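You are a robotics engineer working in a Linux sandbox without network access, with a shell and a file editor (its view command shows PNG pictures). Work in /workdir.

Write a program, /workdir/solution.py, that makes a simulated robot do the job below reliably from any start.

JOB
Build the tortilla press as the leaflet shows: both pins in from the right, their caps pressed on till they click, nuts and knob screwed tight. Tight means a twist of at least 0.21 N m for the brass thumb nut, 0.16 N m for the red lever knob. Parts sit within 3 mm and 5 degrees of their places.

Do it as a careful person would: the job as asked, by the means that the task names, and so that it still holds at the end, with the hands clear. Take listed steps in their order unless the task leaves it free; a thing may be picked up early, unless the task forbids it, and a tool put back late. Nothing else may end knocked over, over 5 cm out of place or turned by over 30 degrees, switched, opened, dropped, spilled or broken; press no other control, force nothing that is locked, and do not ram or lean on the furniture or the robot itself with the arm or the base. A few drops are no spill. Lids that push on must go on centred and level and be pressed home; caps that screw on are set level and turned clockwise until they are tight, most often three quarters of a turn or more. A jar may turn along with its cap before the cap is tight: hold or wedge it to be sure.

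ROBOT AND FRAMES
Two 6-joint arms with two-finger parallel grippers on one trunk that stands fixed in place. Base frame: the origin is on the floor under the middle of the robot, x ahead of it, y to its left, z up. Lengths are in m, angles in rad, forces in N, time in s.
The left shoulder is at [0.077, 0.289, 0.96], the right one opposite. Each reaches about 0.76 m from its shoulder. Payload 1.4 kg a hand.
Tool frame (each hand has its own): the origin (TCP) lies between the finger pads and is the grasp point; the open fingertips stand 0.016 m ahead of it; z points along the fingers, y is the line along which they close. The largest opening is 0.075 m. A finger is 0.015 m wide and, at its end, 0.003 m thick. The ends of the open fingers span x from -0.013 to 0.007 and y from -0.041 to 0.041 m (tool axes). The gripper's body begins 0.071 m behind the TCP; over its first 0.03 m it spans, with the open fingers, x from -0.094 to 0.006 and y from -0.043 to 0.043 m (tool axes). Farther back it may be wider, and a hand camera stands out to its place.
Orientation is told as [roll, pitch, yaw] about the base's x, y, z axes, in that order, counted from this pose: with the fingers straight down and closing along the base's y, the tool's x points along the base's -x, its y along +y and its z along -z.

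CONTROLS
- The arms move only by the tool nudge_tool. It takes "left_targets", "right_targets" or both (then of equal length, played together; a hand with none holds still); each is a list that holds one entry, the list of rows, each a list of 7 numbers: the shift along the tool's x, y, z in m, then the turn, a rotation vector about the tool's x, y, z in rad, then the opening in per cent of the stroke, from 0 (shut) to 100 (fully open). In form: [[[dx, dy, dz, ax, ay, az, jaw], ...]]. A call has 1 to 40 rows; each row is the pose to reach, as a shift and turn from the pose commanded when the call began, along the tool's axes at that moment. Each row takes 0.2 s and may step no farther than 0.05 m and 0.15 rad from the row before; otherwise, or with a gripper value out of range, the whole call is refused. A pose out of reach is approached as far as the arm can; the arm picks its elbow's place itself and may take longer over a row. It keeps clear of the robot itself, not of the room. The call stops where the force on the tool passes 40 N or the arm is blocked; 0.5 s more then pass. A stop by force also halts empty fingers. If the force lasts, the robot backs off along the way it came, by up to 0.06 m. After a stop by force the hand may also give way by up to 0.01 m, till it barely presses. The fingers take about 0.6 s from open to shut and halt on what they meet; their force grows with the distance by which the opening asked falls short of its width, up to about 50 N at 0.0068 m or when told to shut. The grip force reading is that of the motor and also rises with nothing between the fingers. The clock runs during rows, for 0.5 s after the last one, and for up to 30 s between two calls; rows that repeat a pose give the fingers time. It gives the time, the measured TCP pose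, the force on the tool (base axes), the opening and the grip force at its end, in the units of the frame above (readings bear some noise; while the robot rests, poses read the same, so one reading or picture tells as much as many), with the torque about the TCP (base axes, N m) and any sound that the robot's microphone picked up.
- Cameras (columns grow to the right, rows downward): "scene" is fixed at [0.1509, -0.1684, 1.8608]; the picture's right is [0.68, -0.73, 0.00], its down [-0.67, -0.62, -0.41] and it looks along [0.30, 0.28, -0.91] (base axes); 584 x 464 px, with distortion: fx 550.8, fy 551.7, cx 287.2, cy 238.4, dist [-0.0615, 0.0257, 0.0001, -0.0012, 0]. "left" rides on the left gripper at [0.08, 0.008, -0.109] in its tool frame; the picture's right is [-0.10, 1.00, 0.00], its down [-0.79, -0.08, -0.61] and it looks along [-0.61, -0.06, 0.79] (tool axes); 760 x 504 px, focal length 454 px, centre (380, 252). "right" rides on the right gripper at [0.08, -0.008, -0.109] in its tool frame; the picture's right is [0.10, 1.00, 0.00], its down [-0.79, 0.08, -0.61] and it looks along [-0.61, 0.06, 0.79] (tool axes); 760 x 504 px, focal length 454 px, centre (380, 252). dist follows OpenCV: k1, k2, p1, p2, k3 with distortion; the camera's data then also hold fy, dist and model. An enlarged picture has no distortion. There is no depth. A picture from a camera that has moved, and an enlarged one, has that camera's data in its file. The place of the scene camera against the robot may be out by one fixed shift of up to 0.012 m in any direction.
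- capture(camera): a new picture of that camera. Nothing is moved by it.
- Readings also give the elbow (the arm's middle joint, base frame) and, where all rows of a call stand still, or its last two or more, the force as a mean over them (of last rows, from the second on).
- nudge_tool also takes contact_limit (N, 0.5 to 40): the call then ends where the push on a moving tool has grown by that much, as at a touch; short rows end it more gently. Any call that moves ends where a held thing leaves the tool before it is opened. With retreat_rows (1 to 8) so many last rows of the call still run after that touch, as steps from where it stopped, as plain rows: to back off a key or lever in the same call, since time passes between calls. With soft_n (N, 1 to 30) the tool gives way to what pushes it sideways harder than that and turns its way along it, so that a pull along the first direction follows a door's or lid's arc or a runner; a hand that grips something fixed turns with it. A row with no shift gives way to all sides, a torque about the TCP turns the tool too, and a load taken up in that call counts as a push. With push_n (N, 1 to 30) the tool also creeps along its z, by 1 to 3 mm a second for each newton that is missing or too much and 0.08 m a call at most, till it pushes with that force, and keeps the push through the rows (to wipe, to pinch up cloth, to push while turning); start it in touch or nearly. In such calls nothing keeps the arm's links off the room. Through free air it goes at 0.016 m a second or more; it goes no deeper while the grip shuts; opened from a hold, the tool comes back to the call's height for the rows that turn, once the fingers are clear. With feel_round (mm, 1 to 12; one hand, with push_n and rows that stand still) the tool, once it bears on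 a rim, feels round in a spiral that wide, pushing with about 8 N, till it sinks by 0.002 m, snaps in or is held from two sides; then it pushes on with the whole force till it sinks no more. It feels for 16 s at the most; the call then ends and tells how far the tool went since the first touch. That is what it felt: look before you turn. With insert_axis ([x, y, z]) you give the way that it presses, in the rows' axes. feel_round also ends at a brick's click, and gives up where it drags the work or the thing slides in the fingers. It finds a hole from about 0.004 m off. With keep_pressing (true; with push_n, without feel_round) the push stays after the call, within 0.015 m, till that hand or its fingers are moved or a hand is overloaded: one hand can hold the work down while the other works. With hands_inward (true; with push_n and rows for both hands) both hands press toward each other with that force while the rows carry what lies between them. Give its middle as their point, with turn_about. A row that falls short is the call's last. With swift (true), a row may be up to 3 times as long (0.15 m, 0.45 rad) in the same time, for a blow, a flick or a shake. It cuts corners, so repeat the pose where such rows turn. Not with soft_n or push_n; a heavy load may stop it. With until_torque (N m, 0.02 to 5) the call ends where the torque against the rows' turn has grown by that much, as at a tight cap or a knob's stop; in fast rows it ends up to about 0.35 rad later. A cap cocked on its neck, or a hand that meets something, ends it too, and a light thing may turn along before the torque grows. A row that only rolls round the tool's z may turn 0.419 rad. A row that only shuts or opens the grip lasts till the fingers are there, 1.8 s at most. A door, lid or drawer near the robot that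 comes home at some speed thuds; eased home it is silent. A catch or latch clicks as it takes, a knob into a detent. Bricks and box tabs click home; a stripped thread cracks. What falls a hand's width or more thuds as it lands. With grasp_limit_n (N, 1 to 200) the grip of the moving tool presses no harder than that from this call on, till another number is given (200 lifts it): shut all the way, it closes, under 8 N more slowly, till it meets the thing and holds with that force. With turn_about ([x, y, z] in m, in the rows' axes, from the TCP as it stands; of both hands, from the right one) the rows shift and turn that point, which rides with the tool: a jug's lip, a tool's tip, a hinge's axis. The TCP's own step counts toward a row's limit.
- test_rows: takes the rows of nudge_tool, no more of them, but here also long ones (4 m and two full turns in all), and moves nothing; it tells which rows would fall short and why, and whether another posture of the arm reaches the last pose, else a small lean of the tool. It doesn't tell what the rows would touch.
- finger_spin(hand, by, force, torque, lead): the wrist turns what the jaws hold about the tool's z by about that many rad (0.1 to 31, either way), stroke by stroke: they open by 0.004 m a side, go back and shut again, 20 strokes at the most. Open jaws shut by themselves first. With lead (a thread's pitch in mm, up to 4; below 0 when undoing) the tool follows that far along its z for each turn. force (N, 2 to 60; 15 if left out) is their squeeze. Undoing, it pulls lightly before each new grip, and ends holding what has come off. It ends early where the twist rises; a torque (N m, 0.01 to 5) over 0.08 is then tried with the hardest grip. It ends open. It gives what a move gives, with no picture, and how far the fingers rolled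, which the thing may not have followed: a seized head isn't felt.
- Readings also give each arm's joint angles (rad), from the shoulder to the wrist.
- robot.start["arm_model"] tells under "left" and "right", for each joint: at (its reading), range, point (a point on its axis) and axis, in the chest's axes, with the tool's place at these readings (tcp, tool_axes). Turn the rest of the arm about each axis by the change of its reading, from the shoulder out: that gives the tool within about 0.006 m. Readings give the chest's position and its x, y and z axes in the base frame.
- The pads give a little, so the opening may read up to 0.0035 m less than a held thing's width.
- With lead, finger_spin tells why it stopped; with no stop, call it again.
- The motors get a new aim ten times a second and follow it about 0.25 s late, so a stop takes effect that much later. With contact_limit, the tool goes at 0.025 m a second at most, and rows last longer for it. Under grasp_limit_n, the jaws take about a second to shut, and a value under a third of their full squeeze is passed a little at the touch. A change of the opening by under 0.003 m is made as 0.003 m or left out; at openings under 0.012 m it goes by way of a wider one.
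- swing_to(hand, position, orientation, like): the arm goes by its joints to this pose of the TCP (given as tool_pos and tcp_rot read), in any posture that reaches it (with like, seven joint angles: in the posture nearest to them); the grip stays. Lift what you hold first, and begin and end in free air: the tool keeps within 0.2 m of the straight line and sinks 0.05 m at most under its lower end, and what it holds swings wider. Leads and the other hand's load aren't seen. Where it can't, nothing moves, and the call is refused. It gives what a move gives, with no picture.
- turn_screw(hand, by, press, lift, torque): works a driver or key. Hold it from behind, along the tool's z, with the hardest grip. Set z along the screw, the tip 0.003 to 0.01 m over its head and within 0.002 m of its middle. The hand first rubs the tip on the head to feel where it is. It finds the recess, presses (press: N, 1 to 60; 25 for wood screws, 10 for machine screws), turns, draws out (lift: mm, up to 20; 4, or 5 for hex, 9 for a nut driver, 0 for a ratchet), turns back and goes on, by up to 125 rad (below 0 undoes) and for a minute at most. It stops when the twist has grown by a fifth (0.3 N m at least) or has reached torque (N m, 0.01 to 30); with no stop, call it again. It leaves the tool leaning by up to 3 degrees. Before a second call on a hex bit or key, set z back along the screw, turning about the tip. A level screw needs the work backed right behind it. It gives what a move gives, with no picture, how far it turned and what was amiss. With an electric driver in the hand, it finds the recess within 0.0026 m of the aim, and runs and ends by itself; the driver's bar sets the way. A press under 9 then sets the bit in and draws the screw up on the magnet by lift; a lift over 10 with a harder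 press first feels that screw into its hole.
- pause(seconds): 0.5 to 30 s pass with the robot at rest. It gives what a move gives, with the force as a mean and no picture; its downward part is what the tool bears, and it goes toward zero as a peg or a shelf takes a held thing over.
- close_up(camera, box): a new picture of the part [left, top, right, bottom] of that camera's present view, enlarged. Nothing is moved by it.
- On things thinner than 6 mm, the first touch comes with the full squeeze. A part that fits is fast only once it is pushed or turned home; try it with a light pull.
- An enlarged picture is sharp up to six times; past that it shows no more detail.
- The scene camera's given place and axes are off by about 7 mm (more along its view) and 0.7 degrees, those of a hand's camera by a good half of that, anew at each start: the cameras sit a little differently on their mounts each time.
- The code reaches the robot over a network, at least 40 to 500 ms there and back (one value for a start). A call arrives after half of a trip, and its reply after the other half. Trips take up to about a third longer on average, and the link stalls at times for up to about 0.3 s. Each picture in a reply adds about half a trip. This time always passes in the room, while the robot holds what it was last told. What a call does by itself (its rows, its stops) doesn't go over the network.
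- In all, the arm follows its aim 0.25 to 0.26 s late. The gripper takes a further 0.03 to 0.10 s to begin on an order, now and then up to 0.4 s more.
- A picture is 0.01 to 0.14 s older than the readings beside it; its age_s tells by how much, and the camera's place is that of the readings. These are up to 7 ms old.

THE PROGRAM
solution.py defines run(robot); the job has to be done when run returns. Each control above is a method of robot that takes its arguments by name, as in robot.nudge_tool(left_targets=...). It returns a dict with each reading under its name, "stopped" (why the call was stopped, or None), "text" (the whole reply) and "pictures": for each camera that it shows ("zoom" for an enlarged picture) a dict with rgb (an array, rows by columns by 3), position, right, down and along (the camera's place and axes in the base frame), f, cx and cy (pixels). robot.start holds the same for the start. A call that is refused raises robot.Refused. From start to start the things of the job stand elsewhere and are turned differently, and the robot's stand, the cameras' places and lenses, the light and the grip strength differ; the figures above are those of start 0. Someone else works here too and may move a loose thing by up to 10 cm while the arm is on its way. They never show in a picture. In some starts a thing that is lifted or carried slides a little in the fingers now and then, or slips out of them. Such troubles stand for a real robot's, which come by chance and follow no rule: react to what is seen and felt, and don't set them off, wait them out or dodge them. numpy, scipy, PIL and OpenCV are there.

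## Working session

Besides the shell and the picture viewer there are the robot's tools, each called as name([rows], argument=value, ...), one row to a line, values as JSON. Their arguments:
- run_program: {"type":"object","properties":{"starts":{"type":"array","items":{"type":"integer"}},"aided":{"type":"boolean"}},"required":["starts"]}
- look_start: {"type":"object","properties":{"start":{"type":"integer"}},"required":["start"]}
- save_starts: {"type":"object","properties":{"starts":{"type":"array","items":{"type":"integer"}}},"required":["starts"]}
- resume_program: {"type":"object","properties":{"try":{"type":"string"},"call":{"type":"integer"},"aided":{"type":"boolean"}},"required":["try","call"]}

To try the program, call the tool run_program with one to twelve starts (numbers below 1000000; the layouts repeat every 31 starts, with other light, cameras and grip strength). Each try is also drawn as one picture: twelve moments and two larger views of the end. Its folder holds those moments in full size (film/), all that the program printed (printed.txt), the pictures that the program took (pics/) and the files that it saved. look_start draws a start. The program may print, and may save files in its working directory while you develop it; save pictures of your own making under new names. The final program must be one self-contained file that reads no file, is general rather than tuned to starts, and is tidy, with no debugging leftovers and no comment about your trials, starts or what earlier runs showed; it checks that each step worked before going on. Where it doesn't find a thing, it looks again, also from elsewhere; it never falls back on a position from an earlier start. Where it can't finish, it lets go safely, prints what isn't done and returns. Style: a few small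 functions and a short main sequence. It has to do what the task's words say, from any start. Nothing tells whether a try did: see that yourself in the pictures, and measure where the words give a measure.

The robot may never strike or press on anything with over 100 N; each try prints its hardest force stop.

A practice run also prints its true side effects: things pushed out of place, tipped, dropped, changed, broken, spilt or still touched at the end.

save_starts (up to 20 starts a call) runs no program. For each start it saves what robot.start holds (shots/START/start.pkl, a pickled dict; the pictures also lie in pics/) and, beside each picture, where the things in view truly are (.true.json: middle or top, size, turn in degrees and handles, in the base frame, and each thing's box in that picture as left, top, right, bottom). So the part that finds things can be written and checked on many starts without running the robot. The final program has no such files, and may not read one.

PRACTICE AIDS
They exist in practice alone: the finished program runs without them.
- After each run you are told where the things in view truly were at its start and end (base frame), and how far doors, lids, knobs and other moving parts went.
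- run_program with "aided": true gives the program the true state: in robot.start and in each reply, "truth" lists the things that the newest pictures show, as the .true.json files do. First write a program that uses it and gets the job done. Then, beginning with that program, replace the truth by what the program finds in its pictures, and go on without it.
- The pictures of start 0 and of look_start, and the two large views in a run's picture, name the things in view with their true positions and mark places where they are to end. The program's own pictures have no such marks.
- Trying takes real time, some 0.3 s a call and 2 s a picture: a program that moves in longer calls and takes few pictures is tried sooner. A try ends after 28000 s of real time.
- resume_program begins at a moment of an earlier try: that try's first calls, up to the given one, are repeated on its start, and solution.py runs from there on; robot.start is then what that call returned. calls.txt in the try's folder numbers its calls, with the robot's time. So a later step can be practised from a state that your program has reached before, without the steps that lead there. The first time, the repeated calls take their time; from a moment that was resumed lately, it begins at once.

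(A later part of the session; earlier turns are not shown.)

```bash
cd /workdir; cat src/f_arm.py src/g_plan.py
```

```text
# ---------------------------------------------------------------- what is believed about parts and arms

class Belief:
    """The covariance of a Kalman filter, whose members keep their own means."""

    def __init__(self):
        self.cov, self.members = np.zeros((0, 0)), []

    def add(self, member, cov):
        first = len(self.cov)
        self.cov = block_diag(self.cov, cov)
        self.members.append(member)
        return slice(first, len(self.cov))

    def fade(self, slot, keep, cov):
        self.cov[slot] *= keep
        self.cov[:, slot] *= keep
        self.cov[slot, slot] += cov

    def update(self, rates, info, pull):
        cross = self.cov @ rates.T
        gain = cross @ inv(np.eye(len(info)) + info @ rates @ cross)
        self.cov -= gain @ info @ cross.T
        self.cov = (self.cov + self.cov.T) / 2
        for member in self.members:
            member.correct((gain @ pull)[member.slot])


class Thing:
    """Something with a pose, counted from its parent (a part or a hand) or else from the robot's base."""

    def __init__(self, belief, name, kind=None):
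        self.belief, self.name, self.kind = belief, name, kind
        self.parent, self.local, self.sure, self.last, self.not_at = None, None, False, None, []
        self.slot, self.cradled = belief.add(self, np.zeros((6, 6))), kind in CRADLES

    @property
    def pose(self):
        return self.parent.pose @ self.local if self.parent else self.local

    @property
    def known(self):
        return self.local is not None and (not self.parent or self.parent.known)

    @property
    def middle(self):
        return place(self.pose, self.kind.shape.middle)

    def rates(self):
        rates = self.parent.rates() if self.parent else np.zeros((6, len(self.belief.cov)))
        rates[:, self.slot] += adjoint(self.pose)
        return rates

    def correct(self, change):
        if self.local is not None:
            self.local = nudged(self.local, change)

    def attach(self, parent, T, cov=np.zeros((6, 6))):
        self.parent, self.local = parent, inv(parent.pose) @ T if parent else T
        self.belief.fade(self.slot, 0, cov)

    def lose(self):
        self.last, self.parent, self.local, self.sure = self.middle, None, None, False

    def doubt(self, shift, turn, axes=None):
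        self.belief.fade(self.slot, 1, part_spread(self.kind, self.pose, shift, turn, axes))


def part_spread(kind, T, shift, turn, axes=None):
    """Doubt about a part's pose, given in some axes (or the base's, at its middle), in the part's own axes."""
    A = adjoint(inv(T) @ (pose(place(T, kind.shape.middle)) if axes is None else axes))
    A[5] *= not kind.is_round
    return A @ spread(shift, turn) @ A.T


class Arm:
    """Each joint truly stands off its reading by an offset, a flex under torque, backlash and a changing rest."""
    known = True
    ERRORS = np.array([[0, -8, 0, 0, 0, 0], [0, 1, .1, 7, 6, 6], [1, 0, 0, 1.2, 1.7, .7], [0] * 6]) * 1e-3
    DOUBTS = np.array([[22, 14, 10, 28, 28, 55], [.5, .4, .6, 3, 5, 3], [.7, .3, .3, 1.5, 1.5, 1], [1.2, 1.2, 1.5, 3, 3, 3]]) * 1e-3

    def __init__(self, robot, side, belief):
        self.robot, self.side, self.belief = robot, side, belief
        self.errors, self.slot = self.ERRORS.copy(), belief.add(self, np.diag(self.DOUBTS.ravel() ** 2))
        self.q, self.goal, self.way, self.trim, self.push, self.outside = None, *np.zeros((5, 6))
        self.held, self.grasp, self.carrying, self.clicks = None, None, False, 0
        self.read(robot.start)
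        self.command, self.adrift, self.jaw, self.partner = tool_pose(side, self.q), True, self.width, None
        self.camera = Thing(belief, "camera")
        self.camera.attach(self, self.pose @ MOUNT[side], spread([2.8, 2.8, 3.8], .25))

    def read(self, reply):
        T = pose(reply[self.side + "_tool_pos"], Rotation.from_euler("xyz", reply[self.side + "_tcp_rot"]).as_rotvec())
        q = joints_for(self.side, T @ DOWN)
        if self.q is not None:
            keep = np.exp(-norm(q - self.q) / .25)
            self.errors[3] *= keep
            self.belief.fade(slice(self.slot.stop - 6, self.slot.stop), keep, np.diag(self.DOUBTS[3] ** 2) * (1 - keep ** 2))
        self.q, self.width, self.reply = q, reply[self.side + "_grip_width"], reply
        self.torque, self.factors = np.array(reply[self.side + "_wrist_torque"]), self.error_factors(q, self.outside)
        self.correct(np.zeros(24))

    def error_factors(self, q, outside):
        torques = own_torques(self.side, q) + outside
        return np.array([np.ones(6), torques, np.clip(torques / .1 - self.way, -1, 1), np.ones(6)])

    def correct(self, change):
        self.errors += change.reshape(4, 6)
        self.joints = self.q + (self.errors * self.factors).sum(0)
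        self.pose = tool_pose(self.side, self.joints)

    def rates(self):
        rates = np.zeros((6, len(self.belief.cov)))
        rates[:, self.slot] = np.tile(joint_twists(self.side, self.joints).T, 4) * self.factors.ravel()
        return rates

    def room(self, T):
        return room(joints_for(self.side, T) - self.errors[0])

    def solids(self):
        return arm_solids(self.side, self.joints, self.width)

    def picture(self, focus=None, reach=.083):
        """A new picture, enlarged to show no more than some reach round a point."""
        point = Z if focus is None else place(inv(self.camera.pose), focus)
        share = View.f * reach / max(point[2], .01) / View.centre[1]
        if focus is None or share > .8:
            return Picture(self.robot.capture(camera=self.side)["pictures"][self.side], self.camera.pose)
        half = View.centre * max(share, .25)
        middle = np.clip(View(self.camera.pose).project(point), half, View.size - half)
        box = np.r_[middle - half, middle + half].round().astype(int).tolist()
        return Picture(self.robot.close_up(camera=self.side, box=box)["pictures"]["zoom"], self.camera.pose)

    def aims(self, path, push):
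        """The commands that bring the soft joints truly along a path, under the load and a growing push."""
        aims = []
        for k, q in enumerate(path, 1):
            load = -(self.push + (push - self.push) * k / len(path))
            if self.carrying:
                centre = place(tool_pose(self.side, q) @ self.held.local, self.held.kind.centre)
                load = load + wrench(centre, -9.81 * self.held.kind.mass * Z)
            moved = abs(q - self.goal) > .004
            self.way, self.goal = np.where(moved, np.sign(q - self.goal), self.way), np.where(moved, q, self.goal)
            self.outside = joint_twists(self.side, q) @ load
            reading = q - (self.errors * self.error_factors(q, self.outside)).sum(0)
            aims.append(reading - self.outside / STIFFNESS + FRICTION * self.way + self.trim)
        self.push = push
        return tool_pose(self.side, np.array(aims))

    def follow(self, path, jaw=None, push=np.zeros(6), rest=1, **limits):
        """Goes along a path of joint angles, one a row; jaw is the opening at its end, or for each row."""
        aims = self.aims(path, push)
        jaws = np.broadcast_to(self.jaw if jaw is None else jaw, len(aims))
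        rows = []
        for before, aim, self.jaw in zip([self.command, *aims], aims, jaws):
            step = twist(inv(before) @ aim)
            rows += [(T, self.jaw) for T in line(before, aim, int(max(norm(step[:3]) / .045, norm(step[3:]) / .14)) + 1)]
        rows += rows[-1:] * rest
        while rows:
            now, rows = rows[:40], rows[40:]
            targets = [[*twist(inv(self.command) @ T).tolist(), float(np.clip(jaw / .00075, 0, 100))] for T, jaw in now]
            self.read(self.robot.nudge_tool(**{self.side + "_targets": [targets]}, **limits))
            self.command = now[-1][0]
            self.clicks += "snap" in self.reply["text"]
            if self.reply["stopped"] or "out of reach" in self.reply["text"]:
                for arm in (self, self.partner) if self.reply["stopped"] else (self,):
                    arm.read(self.reply)
                    arm.command, arm.adrift, arm.push = tool_pose(arm.side, arm.q), True, np.zeros(6)
                raise Trouble(f"the {self.side} arm was stopped")

    def move(self, T, speed=.02, **how):
        """Goes straight to a pose, at so many metres a row."""
        step = twist(inv(self.pose) @ T)
        steps = int(max(norm(step[:3]) / speed, norm(step[3:]) / (5 * speed))) + 1
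        self.follow(joints_for(self.side, line(self.pose, T, steps)), **how)

    def miss(self, T, point=(0, 0, .01)):
        """How far a point of the tool is from where it is in a pose, with a share for the turn."""
        return norm(place(self.pose, point) - place(T, point)) + .02 * norm(twist(inv(T) @ self.pose)[3:])

    def steer(self, T, point=(0, 0, .01)):
        """Trims the commands by what a point of the tool has missed a pose; slight turns are left to the friction."""
        turn = twist(inv(self.pose) @ T)[3:]
        goal = self.pose @ pose(turn=turn - np.clip(turn, -.006, .006))
        goal[:3, 3] += place(T, point) - place(goal, point)
        self.trim = np.clip(self.trim + .8 * (joints_for(self.side, goal) - self.joints), -.06, .06)

    def settle(self, T, within, point=(0, 0, .01)):
        """Goes to a pose in free air, till a point of the tool has truly got there."""
        for _ in range(4):
            self.move(T)
            if self.miss(T, point) < within:
                return
            self.steer(T, point)
        if self.miss(T, point) > .006:
            raise Trouble(f"the {self.side} hand is held up by something")

    def grip(self, jaw, force=200):
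        self.follow([self.joints], jaw, self.push, rest=3, grasp_limit_n=force)

    def anchor(self):
        """In free air, makes the commanded pose known again."""
        T = self.command @ DOWN
        self.read(self.robot.swing_to(hand=self.side, position=T[:3, 3].tolist(), like=list(self.reply[self.side + "_joint angles"]),
                                      orientation=Rotation.from_matrix(T[:3, :3]).as_euler("xyz").tolist()))
        self.adrift = False


# ---------------------------------------------------------------- planning

KEEP_OUT = Shape(hulls=[[(x, y, z) for y in (-250, 250) for x, z in ((155, 0), (250, 290), (400, 290), (400, 0))]])
TRUNK = Shape([((-300, -450, 0), (170, 450, 865), 0)], [(2, (60, 300 * s, 850), 250, 85, 0) for s in BOTH], grain=200)
SWEEP = np.array([.5, .5, .35, .25, .2, .15])
BACK = pose(-.045 * Z)


def nearby(solids, points):
    low, high = points.min(0) - .05, points.max(0) + .05
    boxes = [place(T, shape.corners) for shape, T in solids]
    return [solid for solid, box in zip(solids, boxes) if (box.min(0) < high).all() and (box.max(0) > low).all()]


def gap_between(solids, others):
    cloud = np.concatenate([place(T, shape.skin) for shape, T in solids])
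    return min((shape.distance(place(inv(T), cloud)).min() for shape, T in nearby(others, cloud)), default=.05)


def clearance(arm, q, width, solids, floor=BOARD, load=None):
    """For each posture, how far the arm with its load stays from the solids and from the floor, beyond its errors."""
    chain = links(arm.side, np.atleast_2d(q))
    cloud = np.concatenate([place(T, shape.skin) for shape, T in hand_solids(np.eye(4), width)])
    margins = np.clip(.08 * norm(cloud * [1, 0, 1] - [0, 0, .01]), .0015, .015)
    if load:
        cloud = np.r_[cloud, place(load.local, load.kind.shape.skin[::1 + len(load.kind.shape.skin) // 300])]
    points = np.concatenate([place(chain[5] @ TOOL, cloud)] + [place(chain[j], LIMBS[j].skin) for j in (2, 3)], axis=1)
    gaps, heights = np.full(points.shape[:2], .06), points[..., 2] - floor
    for shape, T in nearby(solids, points.reshape(-1, 3)):
        box = place(T, shape.corners)
        near = ((points > box.min(0) - .05) & (points < box.max(0) + .05)).all(-1)
        gaps[near] = np.minimum(gaps[near], shape.distance(place(inv(T), points[near])))
    margins = np.r_[margins, np.zeros(len(cloud) - len(margins)), np.full(points.shape[1] - len(cloud), .01)]
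    return (np.array([gaps, heights]) - margins).min(2).T


def detours(arm, q):
    """Postures by way of which the arm might leave this one."""
    T = tool_pose(arm.side, q)
    inward = unit((SHOULDER[arm.side] - T[:3, 3]) * [1, 1, 0])
    shifts = [up * Z + back * inward for up, back in product((.04, .1, .18), (0, .08, .18))] + [-.06 * T[:3, 2]]
    ways = np.r_[joints_for(arm.side, np.array([pose(shift) @ T for shift in shifts])), [[q[0], 0, -.2, -.4, 0, q[5]]],
                 q + RANDOM.normal([0, -.25, -.1, -.1, 0, 0], .2, (25, 6))]
    return ways[room(ways - arm.errors[0]) > .12]


def eased(corners, step):
    """Joint angles at most about a step apart along the corners, gentle at both ends, and how far each has come."""
    lengths = np.r_[0, np.cumsum(norm(np.diff(corners, axis=0) * SWEEP))]
    far = (1 - np.cos(np.linspace(0, np.pi, int(lengths[-1] / step * 1.5) + 4))) / 2 * lengths[-1]
    return np.array([np.interp(far, lengths, column) for column in np.transpose(corners)]).T, far


def route(arm, goal, width, solids, floor):
    """A short path of joint angles that keeps clear of everything, or None. Near its ends it may keep less clear."""
    def gaps(q):
        return clearance(arm, q, width, solids, floor, arm.held)

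    def need(end, far):
        return np.minimum(gaps(end) - .002 + np.outer(far, [.1, .35]), [.018, .07])

    @cache
    def free(a, b):
        path, far = eased([a, b], .03)
        least = np.minimum(need(a, far), need(b, far[-1] - far))
        return all((gaps(path[k::3]) > least[k::3]).all() for k in (1, 2, 0))

    def ways_from(end):
        ways = detours(arm, end)
        return map(tuple, [end, *ways[(gaps(ways) > need(end, norm((ways - end) * SWEEP))).all(1)]])

    tracks = product([tuple(arm.joints)], ways_from(arm.joints), ways_from(goal), [tuple(goal)])
    for corners in sorted(tracks, key=lambda corners: norm(np.diff(corners, axis=0) * SWEEP).sum()):
        if free(*corners[:2]) and free(*corners[2:]) and free(*corners[1:3]):
            return eased(corners, .045)[0][1:]


class Station:
    """What it costs an arm to have a part along some poses, for each grasp and each like turn of the part."""

    def __init__(self, arm, kind, poses, solids, floor, grasps=None, force=0., spare=.12):
        self.arm, self.poses, self.solids, self.floor, self.grasps = arm, poses, solids, floor, grasps or kind.grasps
        self.force, hands = force, np.array([grasp.tool for grasp in self.grasps])[:, None, None]
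        tools = np.array(poses) @ kind.likes[:, None] @ hands
        tools = np.concatenate([tools, tools[:, :, -1:] @ BACK], axis=2)
        self.q = joints_for(arm.side, tools)
        free = room(self.q - arm.errors[0]).min(-1)
        lowest = place(tools[:, :, -2], np.r_[PALM.corners[:8], LENS.corners[:8]])[..., 2].min(-1)
        self.cost = np.where((free > spare) & (lowest > floor + .008), 1, np.inf) * (
            .15 / np.maximum(free - .08, .01) + .5 * (1 + tools[:, :, -2, 2, 2]) + .05 * abs(self.q[:, :, -2, 5]))
        if force:
            push = wrench(poses[-1][:3, 3], force * poses[-1][:3, 2])
            give = joint_twists(arm.side, self.q[:, :, -2]) @ push / STIFFNESS
            self.cost += np.where(room(self.q[:, :, -2] - arm.errors[0] - give) > .1, 6 * norm(give), np.inf)
        self.checked = np.zeros(self.cost.shape, bool)
        if force and kind.torque:
            self.favour_long_strokes()

    def favour_long_strokes(self):
        for g, like in np.argwhere(self.cost < np.inf):
            self.clear(g, like)
        steps = np.cumprod([np.roll(self.cost, k, axis=1) < np.inf for k in range(ROUND)], axis=0).sum(0) - 1
        self.cost = np.where(steps >= 3, self.cost / 4 + 25 / np.maximum(steps, 1), np.inf)

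    def clear(self, g, like):
        if not self.checked[g, like]:
            q = self.q[g, like]
            self.checked[g, like] = True
            gap = clearance(self.arm, np.r_[q, [(q[-1] + q[-2]) / 2]], self.grasps[g].opening, self.solids, self.floor)
            self.cost[g, like] += np.inf if gap.min() < 0 else 0
        return self.cost[g, like] < np.inf

    def best_like(self, g):
        return next((like for like in np.argsort(self.cost[g]) if self.cost[g, like] < np.inf and self.clear(g, like)), None)


def cheapest_grasp(*stations):
    """The cost and number of the grasp that looks best at all the stations."""
    costs = sum(station.cost.min(1) for station in stations) + [grasp.cost for grasp in stations[0].grasps]
    return costs.min(), costs.argmin()


def best_plan(plans):
    """A plan is an extra cost and some legs, a leg the stations that one grasp has to serve. Gives the cheapest
    plan that is free of collisions, with a grasp for each leg."""
    def price(plan):
        return plan[0] + sum(cheapest_grasp(*leg)[0] for leg in plan[1])

    prices = np.array([price(plan) for plan in plans] + [np.inf])
    while prices.min() < np.inf:
        k = prices.argmin()
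        grasps = [cheapest_grasp(*leg)[1] for leg in plans[k][1]]
        if (price(plans[k]) <= prices[k]
                and all(station.best_like(g) is not None for leg, g in zip(plans[k][1], grasps) for station in leg)
                and price(plans[k]) <= prices[k]):
            return prices[k], plans[k], grasps
        prices[k] = price(plans[k])
    return np.inf, None, None


def viewpoints(arm, focus, distance, steep, across):
    """Postures that look at a point from about that far, the most promising first."""
    count = 5000
    toward = unit(RANDOM.normal(size=(count, 3)))
    toward[:, 2] = -abs(toward[:, 2])
    far = distance * RANDOM.uniform(.75, 1.35, count)
    cameras = frame(focus - toward * far[:, None], RANDOM.normal(size=(count, 3)), toward) @ pose(turn=-.22 * X)
    q = joints_for(arm.side, cameras @ inv(arm.camera.local))
    merit = steep * -toward[:, 2] - abs(far / distance - 1) - .5 * norm((q - arm.joints) * SWEEP) - 3 * (toward @ across) ** 2
    keep = np.flatnonzero((room(q - arm.errors[0]) > .2) & (toward[:, 2] < -.25))
    keep = keep[np.argsort(-merit[keep])]
    return q[keep], cameras[keep], merit[keep]


def best_views(arm, focus, subjects, solids, floor, distance, steep, across):
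    """Free postures from which the subjects (shapes with their poses) are seen well and across a direction, the best first."""
    rated = []
    for q, camera, merit in zip(*viewpoints(arm, focus, distance, steep, across)):
        if (clearance(arm, q, arm.width, solids, floor, arm.held) > [.025, .06]).all():
            hand = hand_solids(tool_pose(arm.side, q), arm.width)[1:]
            for shape, T in subjects:
                edges = Edges(View(camera), shape, T, hand + [solid for solid in solids if solid[0] is not shape])
                near = [norm(place(T, at) - focus) < distance / 3 + .05 for at in (edges.at, shape.at)]
                merit += 5 * np.sqrt(near[0].sum() / (near[1].sum() + 1))
            rated.append((merit, q))
            if len(rated) == 70:
                break
    return [q for _, q in sorted(rated, key=lambda item: -item[0])]
```

```bash
cd /workdir; cat src/h_cell.py src/i_find.py
```

```text
# ---------------------------------------------------------------- the work cell: travelling and looking

PATCH = Shape([((-110, -150, -1), (110, 150, 0), 0)], rings=[(2, (0, 0, 0), 70, 1)], grain=100)
PARTS = [("base", BASE), ("plate", PLATE), ("lever", LEVER), ("block", BLOCK), ("fork", FORK),
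         ("long pin", LONG_PIN), ("short pin", SHORT_PIN), ("knob", KNOB), ("first cap", CAP), ("second cap", CAP),
         ("first nut", NUT), ("second nut", NUT)]


class Cell:
    def __init__(self, robot):
        self.belief = Belief()
        self.arms = left, right = [Arm(robot, side, self.belief) for side in SHOULDER]
        left.partner, right.partner = right, left
        self.parts = {name: Thing(self.belief, name, kind) for name, kind in PARTS}
        self.base, self.finger = self.parts["base"], Thing(self.belief, "finger")
        self.origin = np.array([.42, .12, TABLE])
        self.floor, self.cradles, self.spots, self.built = BOARD + .07, [], [], [self.base]

    def clicks(self):
        return sum(arm.clicks for arm in self.arms)

    def caps(self):
        return sum(part.kind is CAP for part in self.built)

    def things(self, *but):
        return [(part.kind.shape, part.pose) for part in self.parts.values() if part.known and part not in but]

    def obstacles(self, *but):
        """The parts that lie still, the cradles, the robot's trunk and the zone behind the press where the leaflet stands."""
        held = [arm.held for arm in self.arms]
        return self.things(*but, *held) + self.cradles + [(TRUNK, np.eye(4)), (KEEP_OUT, pose(self.origin))]

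    def around(self, arm):
        other = arm.partner
        return self.obstacles() + other.solids() + ([(other.held.kind.shape, other.held.pose)] if other.held else [])


def travel(cell, arm, q, jaw=None):
    """Takes the arm through free air to a posture."""
    width = arm.width if jaw is None else jaw
    path = route(arm, q, max(width, arm.width), cell.around(arm), cell.floor)
    if path is None:
        raise Trouble(f"no free way for the {arm.side} arm")
    if arm.adrift:
        arm.anchor()
    arm.trim *= 0
    arm.follow(path, jaw, rest=2)
    check_load(arm)


def check_load(arm, share=1.):
    """Allows for a slide of the held part, and notices its loss."""
    part = arm.held
    if part and arm.width < arm.grasp.width - .006:
        arm.held, arm.grasp, arm.carrying = None, None, False
        part.lose()
        raise Trouble(f"the {part.name} slipped out of the fingers")
    if part:
        part.doubt(share * np.array([1.5, .2, 1.5]), share * np.array([.5, 2.5, .5]), arm.pose @ pose(.008 * Z))


def park(cell, arm):
    home = np.array([.7 * np.sign(SHOULDER[arm.side][1]), -.1, 0, -.3, 0, 0])
    if norm(arm.joints - home) > .2 and not arm.grasp:
        travel(cell, arm, home)


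def aim_camera(cell, arm, focus, subjects, distance=.27, steep=1.5, across=0 * Z, extra=()):
    """Moves the arm to a good view of the subjects; tells whether there was one."""
    for q in best_views(arm, focus, subjects, cell.around(arm) + list(extra), cell.floor, distance, steep, across)[:4]:
        if route(arm, q, arm.width, cell.around(arm), cell.floor) is not None:
            travel(cell, arm, q)
            return True
    return False


def blockers(cell, arm, thing):
    return cell.things(thing) + arm.solids()[1:4] + arm.partner.solids()


def track(cell, arm, picture, thing, shape=None):
    """Fits a thing to the arm's newest picture and, if it fits, learns from it."""
    picture.camera = arm.camera.pose
    rates = adjoint(inv(thing.pose)) @ (thing.rates() - arm.camera.rates())
    rates[5] *= not (thing.kind and thing.kind.is_round)
    solids = [] if shape else blockers(cell, arm, thing)
    fit = Fit(picture, shape or thing.kind.shape, thing.pose, rates @ cell.belief.cov @ rates.T, solids)
    if fit.good:
        cell.belief.update(rates, *fit.evidence())
    picture.camera = arm.camera.pose
    return fit


def look(cell, arm, *parts, focus=None):
    """Takes a picture and tells which parts of the press, and of those given, it shows as expected."""
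    picture = arm.picture(focus)
    order = cell.built + [part for part in parts if part not in cell.built]
    return [part for part in order if track(cell, arm, picture, part).good]


def wide_look(cell, arm):
    """A whole picture, from which the camera's place on the hand and the arm's errors are learnt first."""
    picture = arm.picture()
    for s in BOTH if arm.width > .06 and not arm.held else ():
        cell.finger.attach(arm, arm.pose @ pose(s * arm.width / 2 * Y), spread(.3, .1))
        track(cell, arm, picture, cell.finger, FINGER_EDGES[s])
    if cell.base.known:
        track(cell, arm, picture, cell.base)
    picture.blank(arm.solids()[1:4], 20)
    picture.blank(arm.partner.solids(), 1)
    return picture


def sweep(cell, arm, x, y):
    """A whole picture of the table round a point, if the arm can take one."""
    focus = np.array([x, y, BOARD])
    return [wide_look(cell, arm)] if aim_camera(cell, arm, focus, [(PATCH, pose(focus))], .36, 4) else []


# ---------------------------------------------------------------- finding the parts

def strike_out(picture, part):
    kind = part.kind
    fit = Fit(picture, kind.shape, part.pose, part_spread(kind, part.pose, 5, 2), picture.blockers)
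    picture.blank([(kind.shape, fit.pose if fit.good else part.pose)], 1)


def sightings(picture, kind, allowed):
    """Poses at which a picture may show a part, each with a rating."""
    for rest in kind.rests:
        for T in candidates(picture, kind, rest, allowed):
            tilt = 5 if kind in (BLOCK, LEVER, KNOB, PLATE) else 2
            fit = Fit(picture, kind.shape, T, part_spread(kind, T, [4, 4, 4], [tilt, tilt, 2]), picture.blockers)
            if fit.merit:
                paint = picture.paint_score(picture.project(place(fit.edges.seen, kind.core)), kind.paint)
                yield (fit.merit + .25 * paint) * min(1, fit.edges.shown / .8) ** .5, fit.pose


def search(cell, pictures, parts):
    """Looks for parts in whole pictures, the largest first, and tells whether it found them all."""
    for picture, part in product(pictures, cell.parts.values()):
        if part.known:
            strike_out(picture, part)
    for part in parts:
        def allowed(xy):
            free = (xy[:, 0] > .17) & (xy[:, 0] < cell.origin[0] + .19) & (abs(xy[:, 1] - cell.origin[1]) < .62)
            return free & np.all([norm(xy - wrong[:2]) > .025 for wrong in part.not_at], axis=0)

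        found = [sighting for picture in pictures for sighting in sightings(picture, part.kind, allowed)]
        rating, T = max(found, key=lambda sighting: sighting[0], default=(0, None))
        if rating > .62:
            part.attach(None, T, part_spread(part.kind, T, 7, [5, 5, 4]))
            part.sure = False
            for picture in pictures:
                strike_out(picture, part)
    return all(part.known for part in parts)


def hunt(cell, part, near):
    """Looks for a part round a point, then all over the table, with either hand."""
    grid = [cell.origin[:2] + offset for offset in product((-.12, .05), np.arange(-.45, .5, .15))]
    for spot in [near[:2], near[:2]] + sorted(grid, key=lambda spot: norm(spot - near[:2])):
        spot = spot + RANDOM.uniform(-.03, .03, 2)
        arm = min(cell.arms, key=lambda arm: norm(spot - SHOULDER[arm.side][:2]) + 9 * bool(arm.held))
        park(cell, arm.partner)
        if search(cell, sweep(cell, arm, *spot), [part]):
            return
    raise Trouble(f"the {part.name} was not found")


def survey(cell):
    """Finds the base, then the parts to its left and right."""
    parts = list(cell.parts.values())
    for arm in cell.arms[::-1]:
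        park(cell, arm)
    hunt(cell, cell.base, np.array([.47, .12]))
    T = frame([*cell.base.pose[:2, 3], TABLE], cell.base.pose[:3, 1], Z)
    cell.base.attach(None, T, part_spread(BASE, T, [15, 15, .3], [.4, .4, 3]))
    cell.origin = np.r_[cell.base.middle[:2], TABLE]
    for arm, side, wanted in zip(cell.arms, (1, -1), (parts[1:4], parts[4:])):
        park(cell, arm.partner)
        offsets = [(0, 0), (-.1, .25), (.06, .27)] + [(0, .38)] * (side > 0)
        pictures = [picture for x, y in offsets for picture in sweep(cell, arm, *cell.origin[:2] + [x, side * y])]
        search(cell, pictures, wanted)
        for part in wanted:
            part.last = cell.origin + side * .27 * Y
    cell.floor = BOARD


def turned_round(part):
    """The part's pose had it lain the other way round."""
    return spin(Z, np.pi, part.middle) @ part.pose


def way_round(cell, arm, picture, part):
    """How much better a picture shows the part as believed than the other way round, by the edges that differ."""
    kind, solids = part.kind, blockers(cell, arm, part)
    fits = [Fit(picture, kind.shape, T, part_spread(kind, T, 1.5, 2), solids) for T in (part.pose, turned_round(part))]
    if not all(fit.merit for fit in fits):
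        return 0
    apart = norm(fits[0].edges.pixels[:, None] - fits[1].edges.pixels) / fits[0].edges.scale.mean()
    differing = [apart.min(1) > .0016, apart.min(0) > .0016]
    return np.subtract(*[((fit.scores - .3) * fit.edges.weights)[own].sum() for fit, own in zip(fits, differing)])


def watcher_for(cell, point):
    return min((arm for arm in cell.arms if not arm.held), key=lambda arm: norm(point - SHOULDER[arm.side]))


def inspect(cell, part, focus=None):
    """Looks closely at a part from several sides; tells whether it is where it was believed to be."""
    arm, view, hits, evidence = watcher_for(cell, part.middle), 0 * Z, 0, 0
    size, doubtful = part.kind.shape.radius if focus is None else .02, part.kind.two_ways and not part.sure
    park(cell, arm.partner)
    for _ in range(4):
        point = part.middle if focus is None else focus
        if aim_camera(cell, arm, point, [(part.kind.shape, part.pose)], .17 + 1.2 * size, 1, view):
            view, picture = unit(point - arm.camera.pose[:3, 3]), arm.picture()
            if part is not cell.base:
                track(cell, arm, picture, cell.base)
            if doubtful:
                if part.kind is CAP and track(cell, arm, picture, part).good:
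                    picture = arm.picture(part.middle, .035)
                evidence += way_round(cell, arm, picture, part)
                if evidence < 0:
                    evidence = -evidence
                    part.attach(None, turned_round(part), part_spread(part.kind, turned_round(part), 4, 4))
            hits += track(cell, arm, picture, part).good
        if hits >= 2 and (not doubtful or evidence > 1):
            break
    part.sure = hits >= 2
    return part.sure


def locate(cell, part):
    """Makes sure of where a part lies, and finds it again if it has been moved or dropped."""
    for _ in range(4):
        if not part.known:
            hunt(cell, part, part.last)
        known = part.sure
        if inspect(cell, part):
            return
        part.not_at = part.not_at + [part.middle] if not known else []
        part.lose()
    raise Trouble(f"the {part.name} could not be made out")
```

```bash
cd /workdir; cat src/j_hand.py src/l_main.py
```

```text
# ---------------------------------------------------------------- picking up and putting down

def underside(kind, T):
    return place(T, kind.shape.corners)[:, 2].min()


def table_station(cell, arm, part, T, grasps=None):
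    """The station for picking a part up from a pose, or putting it down there."""
    chocks = .0035 * (part.kind is CAP and part.cradled and T is part.pose)
    floor = underside(part.kind, T) + max(chocks, .001)
    return Station(arm, part.kind, [pose(.03 * Z) @ T, T], cell.obstacles(part), floor, grasps)


def spot_under(part):
    """The point of the table under a part, and how far round it the table is known to be level."""
    return np.r_[place(part.pose, part.kind.centre)[:2], underside(part.kind, part.pose)], part.kind.shape.radius


def resting_places(cell, part):
    """Free poses in which the part can be put down for a while, each with an extra cost."""
    kind, plate, solids = part.kind, cell.parts["plate"], cell.obstacles(part)
    points = [point for point, size in cell.spots + [spot_under(part)] * (not part.cradled and not part.parent) if size > .6 * kind.shape.radius]
    if kind.shape.radius > .09 and not kind.is_round:
        points = [point + [x, y, 0] for point in points for x, y in product((0, -.04), (0, -.035, .035))]
    if plate in cell.built and kind is not LEVER:
        points += [place(plate.pose, [x, y, .022]) for x, y in product((-.045, -.012, .04), (-.052, .052))]
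        points += [place(plate.pose, [-.045, 0, .0398])] * (kind not in (LONG_PIN, SHORT_PIN))
    for point, rest in product(points, kind.rests):
        upright = abs(rest[2, 2]) > .9
        rest = pose(point - place(rest, kind.centre) * [1, 1, 0]) @ rest
        for k in range(1 if upright and kind.is_round else 12):
            T = spin(Z, k * np.pi / 6 + np.arctan2(*cell.base.pose[1::-1, 0]), point) @ rest
            cloud = place(T, kind.shape.skin) + MM * Z
            need = np.minimum(.7 * (cloud[:, 2] - point[2]), .007)
            if all((shape.distance(place(inv(P), cloud)) > need).all() for shape, P in nearby(solids, cloud)):
                yield 0 if upright else 2, T


def plan_fetch(cell, part, goals):
    """The first leg of the cheapest way to bring a part to one of the goals: two stations and a grasp."""
    starts = [table_station(cell, arm, part, part.pose) for arm in cell.arms]
    plans = [(0, [[start, goal]]) for start in starts for goal in goals if start.arm is goal.arm]
    if best_plan(plans)[0] > 7 and len(goals) <= 2:
        for cost, T in resting_places(cell, part):
            rests = {arm: table_station(cell, arm, part, T) for arm in cell.arms}
            plans += [(cost + 1, [[start, rests[start.arm]], [rests[goal.arm], goal]]) for start in starts for goal in goals]
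    _, plan, grasps = best_plan(plans)
    if plan is None:
        raise Trouble(f"no grasp brings the {part.name} to its place")
    return *plan[1][0], grasps[0]


def take_hold(cell, arm, part, grasp, like=np.eye(4), force=200):
    """Closes the fingers on a part, steering by the hand's camera."""
    hold = like @ grasp.tool
    park(cell, arm.partner)
    travel(cell, arm, joints_for(arm.side, part.pose @ hold @ BACK), grasp.opening)
    arm.grasp = grasp
    for back in (.018, 0):
        if part not in look(cell, arm, part):
            part.doubt(4, 4)
            if part not in look(cell, arm, part):
                raise Trouble(f"the {part.name} is not where it was")
        if back:
            arm.settle(part.pose @ hold @ pose(-back * Z), 1.5 * MM)
    for raised in (0, .002):
        arm.settle(pose(raised * Z) @ part.pose @ hold, 1.2 * MM)
        off = twist(inv(arm.pose) @ part.pose @ hold) * [1, 0, 1, 0, 1, 0]
        arm.grasp = Grasp(hold @ inv(pose(off[:3], off[3:])), grasp.width, 0)
        arm.grip(0, force)
        if abs(arm.width - grasp.width + .001) < .0025:
            return
        arm.grip(grasp.opening)
    raise Trouble(f"the fingers missed the {part.name}")


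def take_over(arm, part):
    """From now on the part goes with the hand that has closed on it."""
    part.attach(arm, arm.pose @ inv(arm.grasp.tool))
    part.doubt([1, .3, 1], [1, 2, 1], arm.pose @ pose(.008 * Z))
    arm.held = part


def pick_up(cell, part, station, g):
    arm, kind = station.arm, part.kind
    take_hold(cell, arm, part, station.grasps[g], kind.likes[station.best_like(g)])
    if part.cradled:
        cell.cradles.append((CRADLES[kind], part.pose))
    elif underside(kind, part.pose) < BOARD + .01 and abs(part.pose[2, 2]) > .995:
        cell.spots.append(spot_under(part))
    take_over(arm, part)
    part.cradled, arm.carrying = False, True
    arm.move(pose(.035 * Z) @ arm.pose, .01)
    check_load(arm)


def see_load(cell, arm):
    """Looks at how the held part sits in the fingers."""
    for _ in range(3):
        seen = look(cell, arm, arm.held)
        if arm.held in seen:
            return seen
        check_load(arm)
        arm.held.doubt([3, .3, 3], [1, 6, 1], arm.pose @ pose(.008 * Z))
    raise Trouble(f"the {arm.held.name} does not show in the fingers")


def carry(cell, station):
    """Takes the held part to the first pose of a station, and gives the like turn of the part that suits it."""
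    arm, part = station.arm, station.arm.held
    see_load(cell, arm)
    station = Station(arm, part.kind, station.poses, station.solids, station.floor - .003,
                      [Grasp(inv(part.local), arm.grasp.width - .006, 0)], station.force, .09)
    like = station.best_like(0)
    if like is None:
        raise Trouble(f"the {part.name} sits badly in the fingers")
    travel(cell, arm, station.q[0, like, 0])
    return part.kind.likes[like]


def let_go(cell, arm, mate=None):
    """Takes all load off the fingers, opens them and draws back."""
    part, arm.carrying = arm.held, False
    arm.follow([arm.joints])
    if part:
        part.attach(mate, part.pose, part_spread(part.kind, part.pose, 1, 1.5))
    opening, arm.held, arm.grasp = arm.grasp.opening, None, None
    arm.grip(opening)
    arm.move(arm.pose @ BACK, .012)


def put_down(cell, station):
    arm, part = station.arm, station.arm.held
    T = station.poses[-1] @ carry(cell, station)
    see_load(cell, arm)
    arm.settle(pose(.008 * Z) @ T @ inv(part.local), 1.5 * MM)
    for depth in (0, .003, .006, .009, .012):
        arm.move(pose(-depth * Z) @ T @ inv(part.local), .004)
        if underside(part.kind, part.pose) - underside(part.kind, T) + depth > .0018:
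            break
    let_go(cell, arm)
    part.doubt(2, 3)


def set_aside(cell, arm):
    """Puts the held part down wherever the grip that the hand has allows it."""
    part, grasps = arm.held, [Grasp(inv(arm.held.local), arm.grasp.width, 0)]
    plans = [(cost, [[table_station(cell, arm, part, T, grasps)]]) for cost, T in resting_places(cell, part)]
    plan = best_plan(plans)[1]
    if plan is None:
        raise Trouble(f"there is no place to put the {part.name} down")
    put_down(cell, plan[1][0][0])


def fetch(cell, part, goals):
    """Takes a part up in a grasp that suits one of the goal stations, by way of other places if need be."""
    for _ in range(4):
        locate(cell, part)
        start, end, g = plan_fetch(cell, part, goals)
        pick_up(cell, part, start, g)
        if end in goals:
            return end
        put_down(cell, end)
    raise Trouble(f"the {part.name} could not be brought to its place")


def in_the_way(cell, part, stations):
    """The loose parts that leave no passage for a part and the hand round it, and the solids of that passage."""
    loose = {other: [(other.kind.shape, other.pose)] for other in cell.parts.values()
             if other.known and other not in cell.built + [part]}
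    path = [(part.kind.shape, T) for T in stations()[0].poses]
    blocking = [other for other in loose if gap_between(path, loose[other]) < .005]
    for ignored in (blocking, loose):
        _, plan, grasps = best_plan([(0, [[station]]) for station in stations(*ignored)])
        if plan:
            station, g = plan[1][0][0], grasps[0]
            hand = [solid for q in station.q[g, station.best_like(g)] for solid in arm_solids(station.arm.side, q, .04)[:4]]
            return [other for other in ignored if gap_between(path + hand, loose[other]) < .02], path + hand
    raise Trouble(f"the place of the {part.name} is out of reach")


def places_aside(cell, part, passage):
    stations = []
    for cost, T in resting_places(cell, part):
        gap = gap_between(passage, [(part.kind.shape, T)])
        for arm in cell.arms if gap > .015 else ():
            stations.append(table_station(cell, arm, part, T))
            stations[-1].cost += cost + 5 * norm(T[:2, 3] - cell.origin[:2])
    return stations


def make_room(cell, part, stations):
    blocking, passage = in_the_way(cell, part, stations)
    for other in blocking:
        put_down(cell, fetch(cell, other, places_aside(cell, other, passage)))
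# ---------------------------------------------------------------- the job

def across(x, y, z):
    """The seat of a pin whose head is at this point on the right."""
    return frame(np.array([x, y, z]) * MM, X, -Y)


def cap_seat(pin):
    return pose((.0146 - pin.entry) * Z, np.pi * X)


STEPS = [("plate", "base", pose([0, 0, .0303]), 4, place_part),
         ("long pin", "base", across(95, -85, 42.1), 4, fit_pin),
         ("first cap", "long pin", cap_seat(LONG_PIN), 27, fit_cap),
         ("block", "plate", pose([.0261, 0, .0398]), 20, place_part),
         ("fork", "base", pose([-.11, 0, .0303]), 10, place_part),
         ("first nut", "base", pose([-.11, .068, .0423]), 3, screw_on),
         ("second nut", "base", pose([-.11, -.068, .0423]), 3, screw_on),
         ("lever", "fork", pose([0, 0, .0742]), 4, place_part),
         ("short pin", "fork", across(0, -30, 75.5), 4, fit_pin),
         ("second cap", "short pin", cap_seat(SHORT_PIN), 27, fit_cap),
         ("knob", "lever", pose([.2287, 0, .0121]), 3, screw_on)]


def verify(cell, seat):
    """Looks whether a part has stayed in its place, and from then on counts it as part of the press."""
    part = seat.part
    for built in cell.built[1:]:
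        built.doubt(.4, .15)
    if not inspect(cell, part, seat.pose()[:3, 3] if part.kind.is_round else None):
        raise Trouble(f"the {part.name} does not show in its place")
    if not seat.holds(.0025, .002):
        raise Trouble(f"the {part.name} is not home")
    info = inv(spread(.7, .3))
    cell.belief.update(np.eye(len(cell.belief.cov))[part.slot], info, info @ twist(inv(part.local) @ seat.local))
    cell.built.append(part)


def free_hands(cell, seat):
    for arm in cell.arms:
        if arm.held and not (arm.held is seat.part and seat.entered()):
            set_aside(cell, arm)
        elif arm.grasp:
            let_go(cell, arm, seat.mate)


def do_step(cell, seat, join):
    """Joins a part to the press; after any trouble, frees the hands, finds the press again and starts over."""
    for attempt in range(6):
        try:
            if attempt:
                free_hands(cell, seat)
                locate(cell, cell.base)
                locate(cell, seat.part)
            join(cell, seat)
            return verify(cell, seat)
        except Trouble as trouble:
            print(f"{seat.part.name}: {trouble}")
    free_hands(cell, seat)
    raise Trouble(f"the {seat.part.name} could not be fitted")


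def run(robot):
    cell = Cell(robot)
    try:
        survey(cell)
        for name, mate, local, force, join in STEPS:
            if cell.parts[name] not in cell.built:
                do_step(cell, Seat(cell.parts[name], cell.parts[mate], local, force), join)
    except Trouble as trouble:
        print(f"Stopped: {trouble}. Not done:", ", ".join(name for name, *_ in STEPS if cell.parts[name] not in cell.built))
    for arm in cell.arms:
        with suppress(Trouble):
            park(cell, arm)
```

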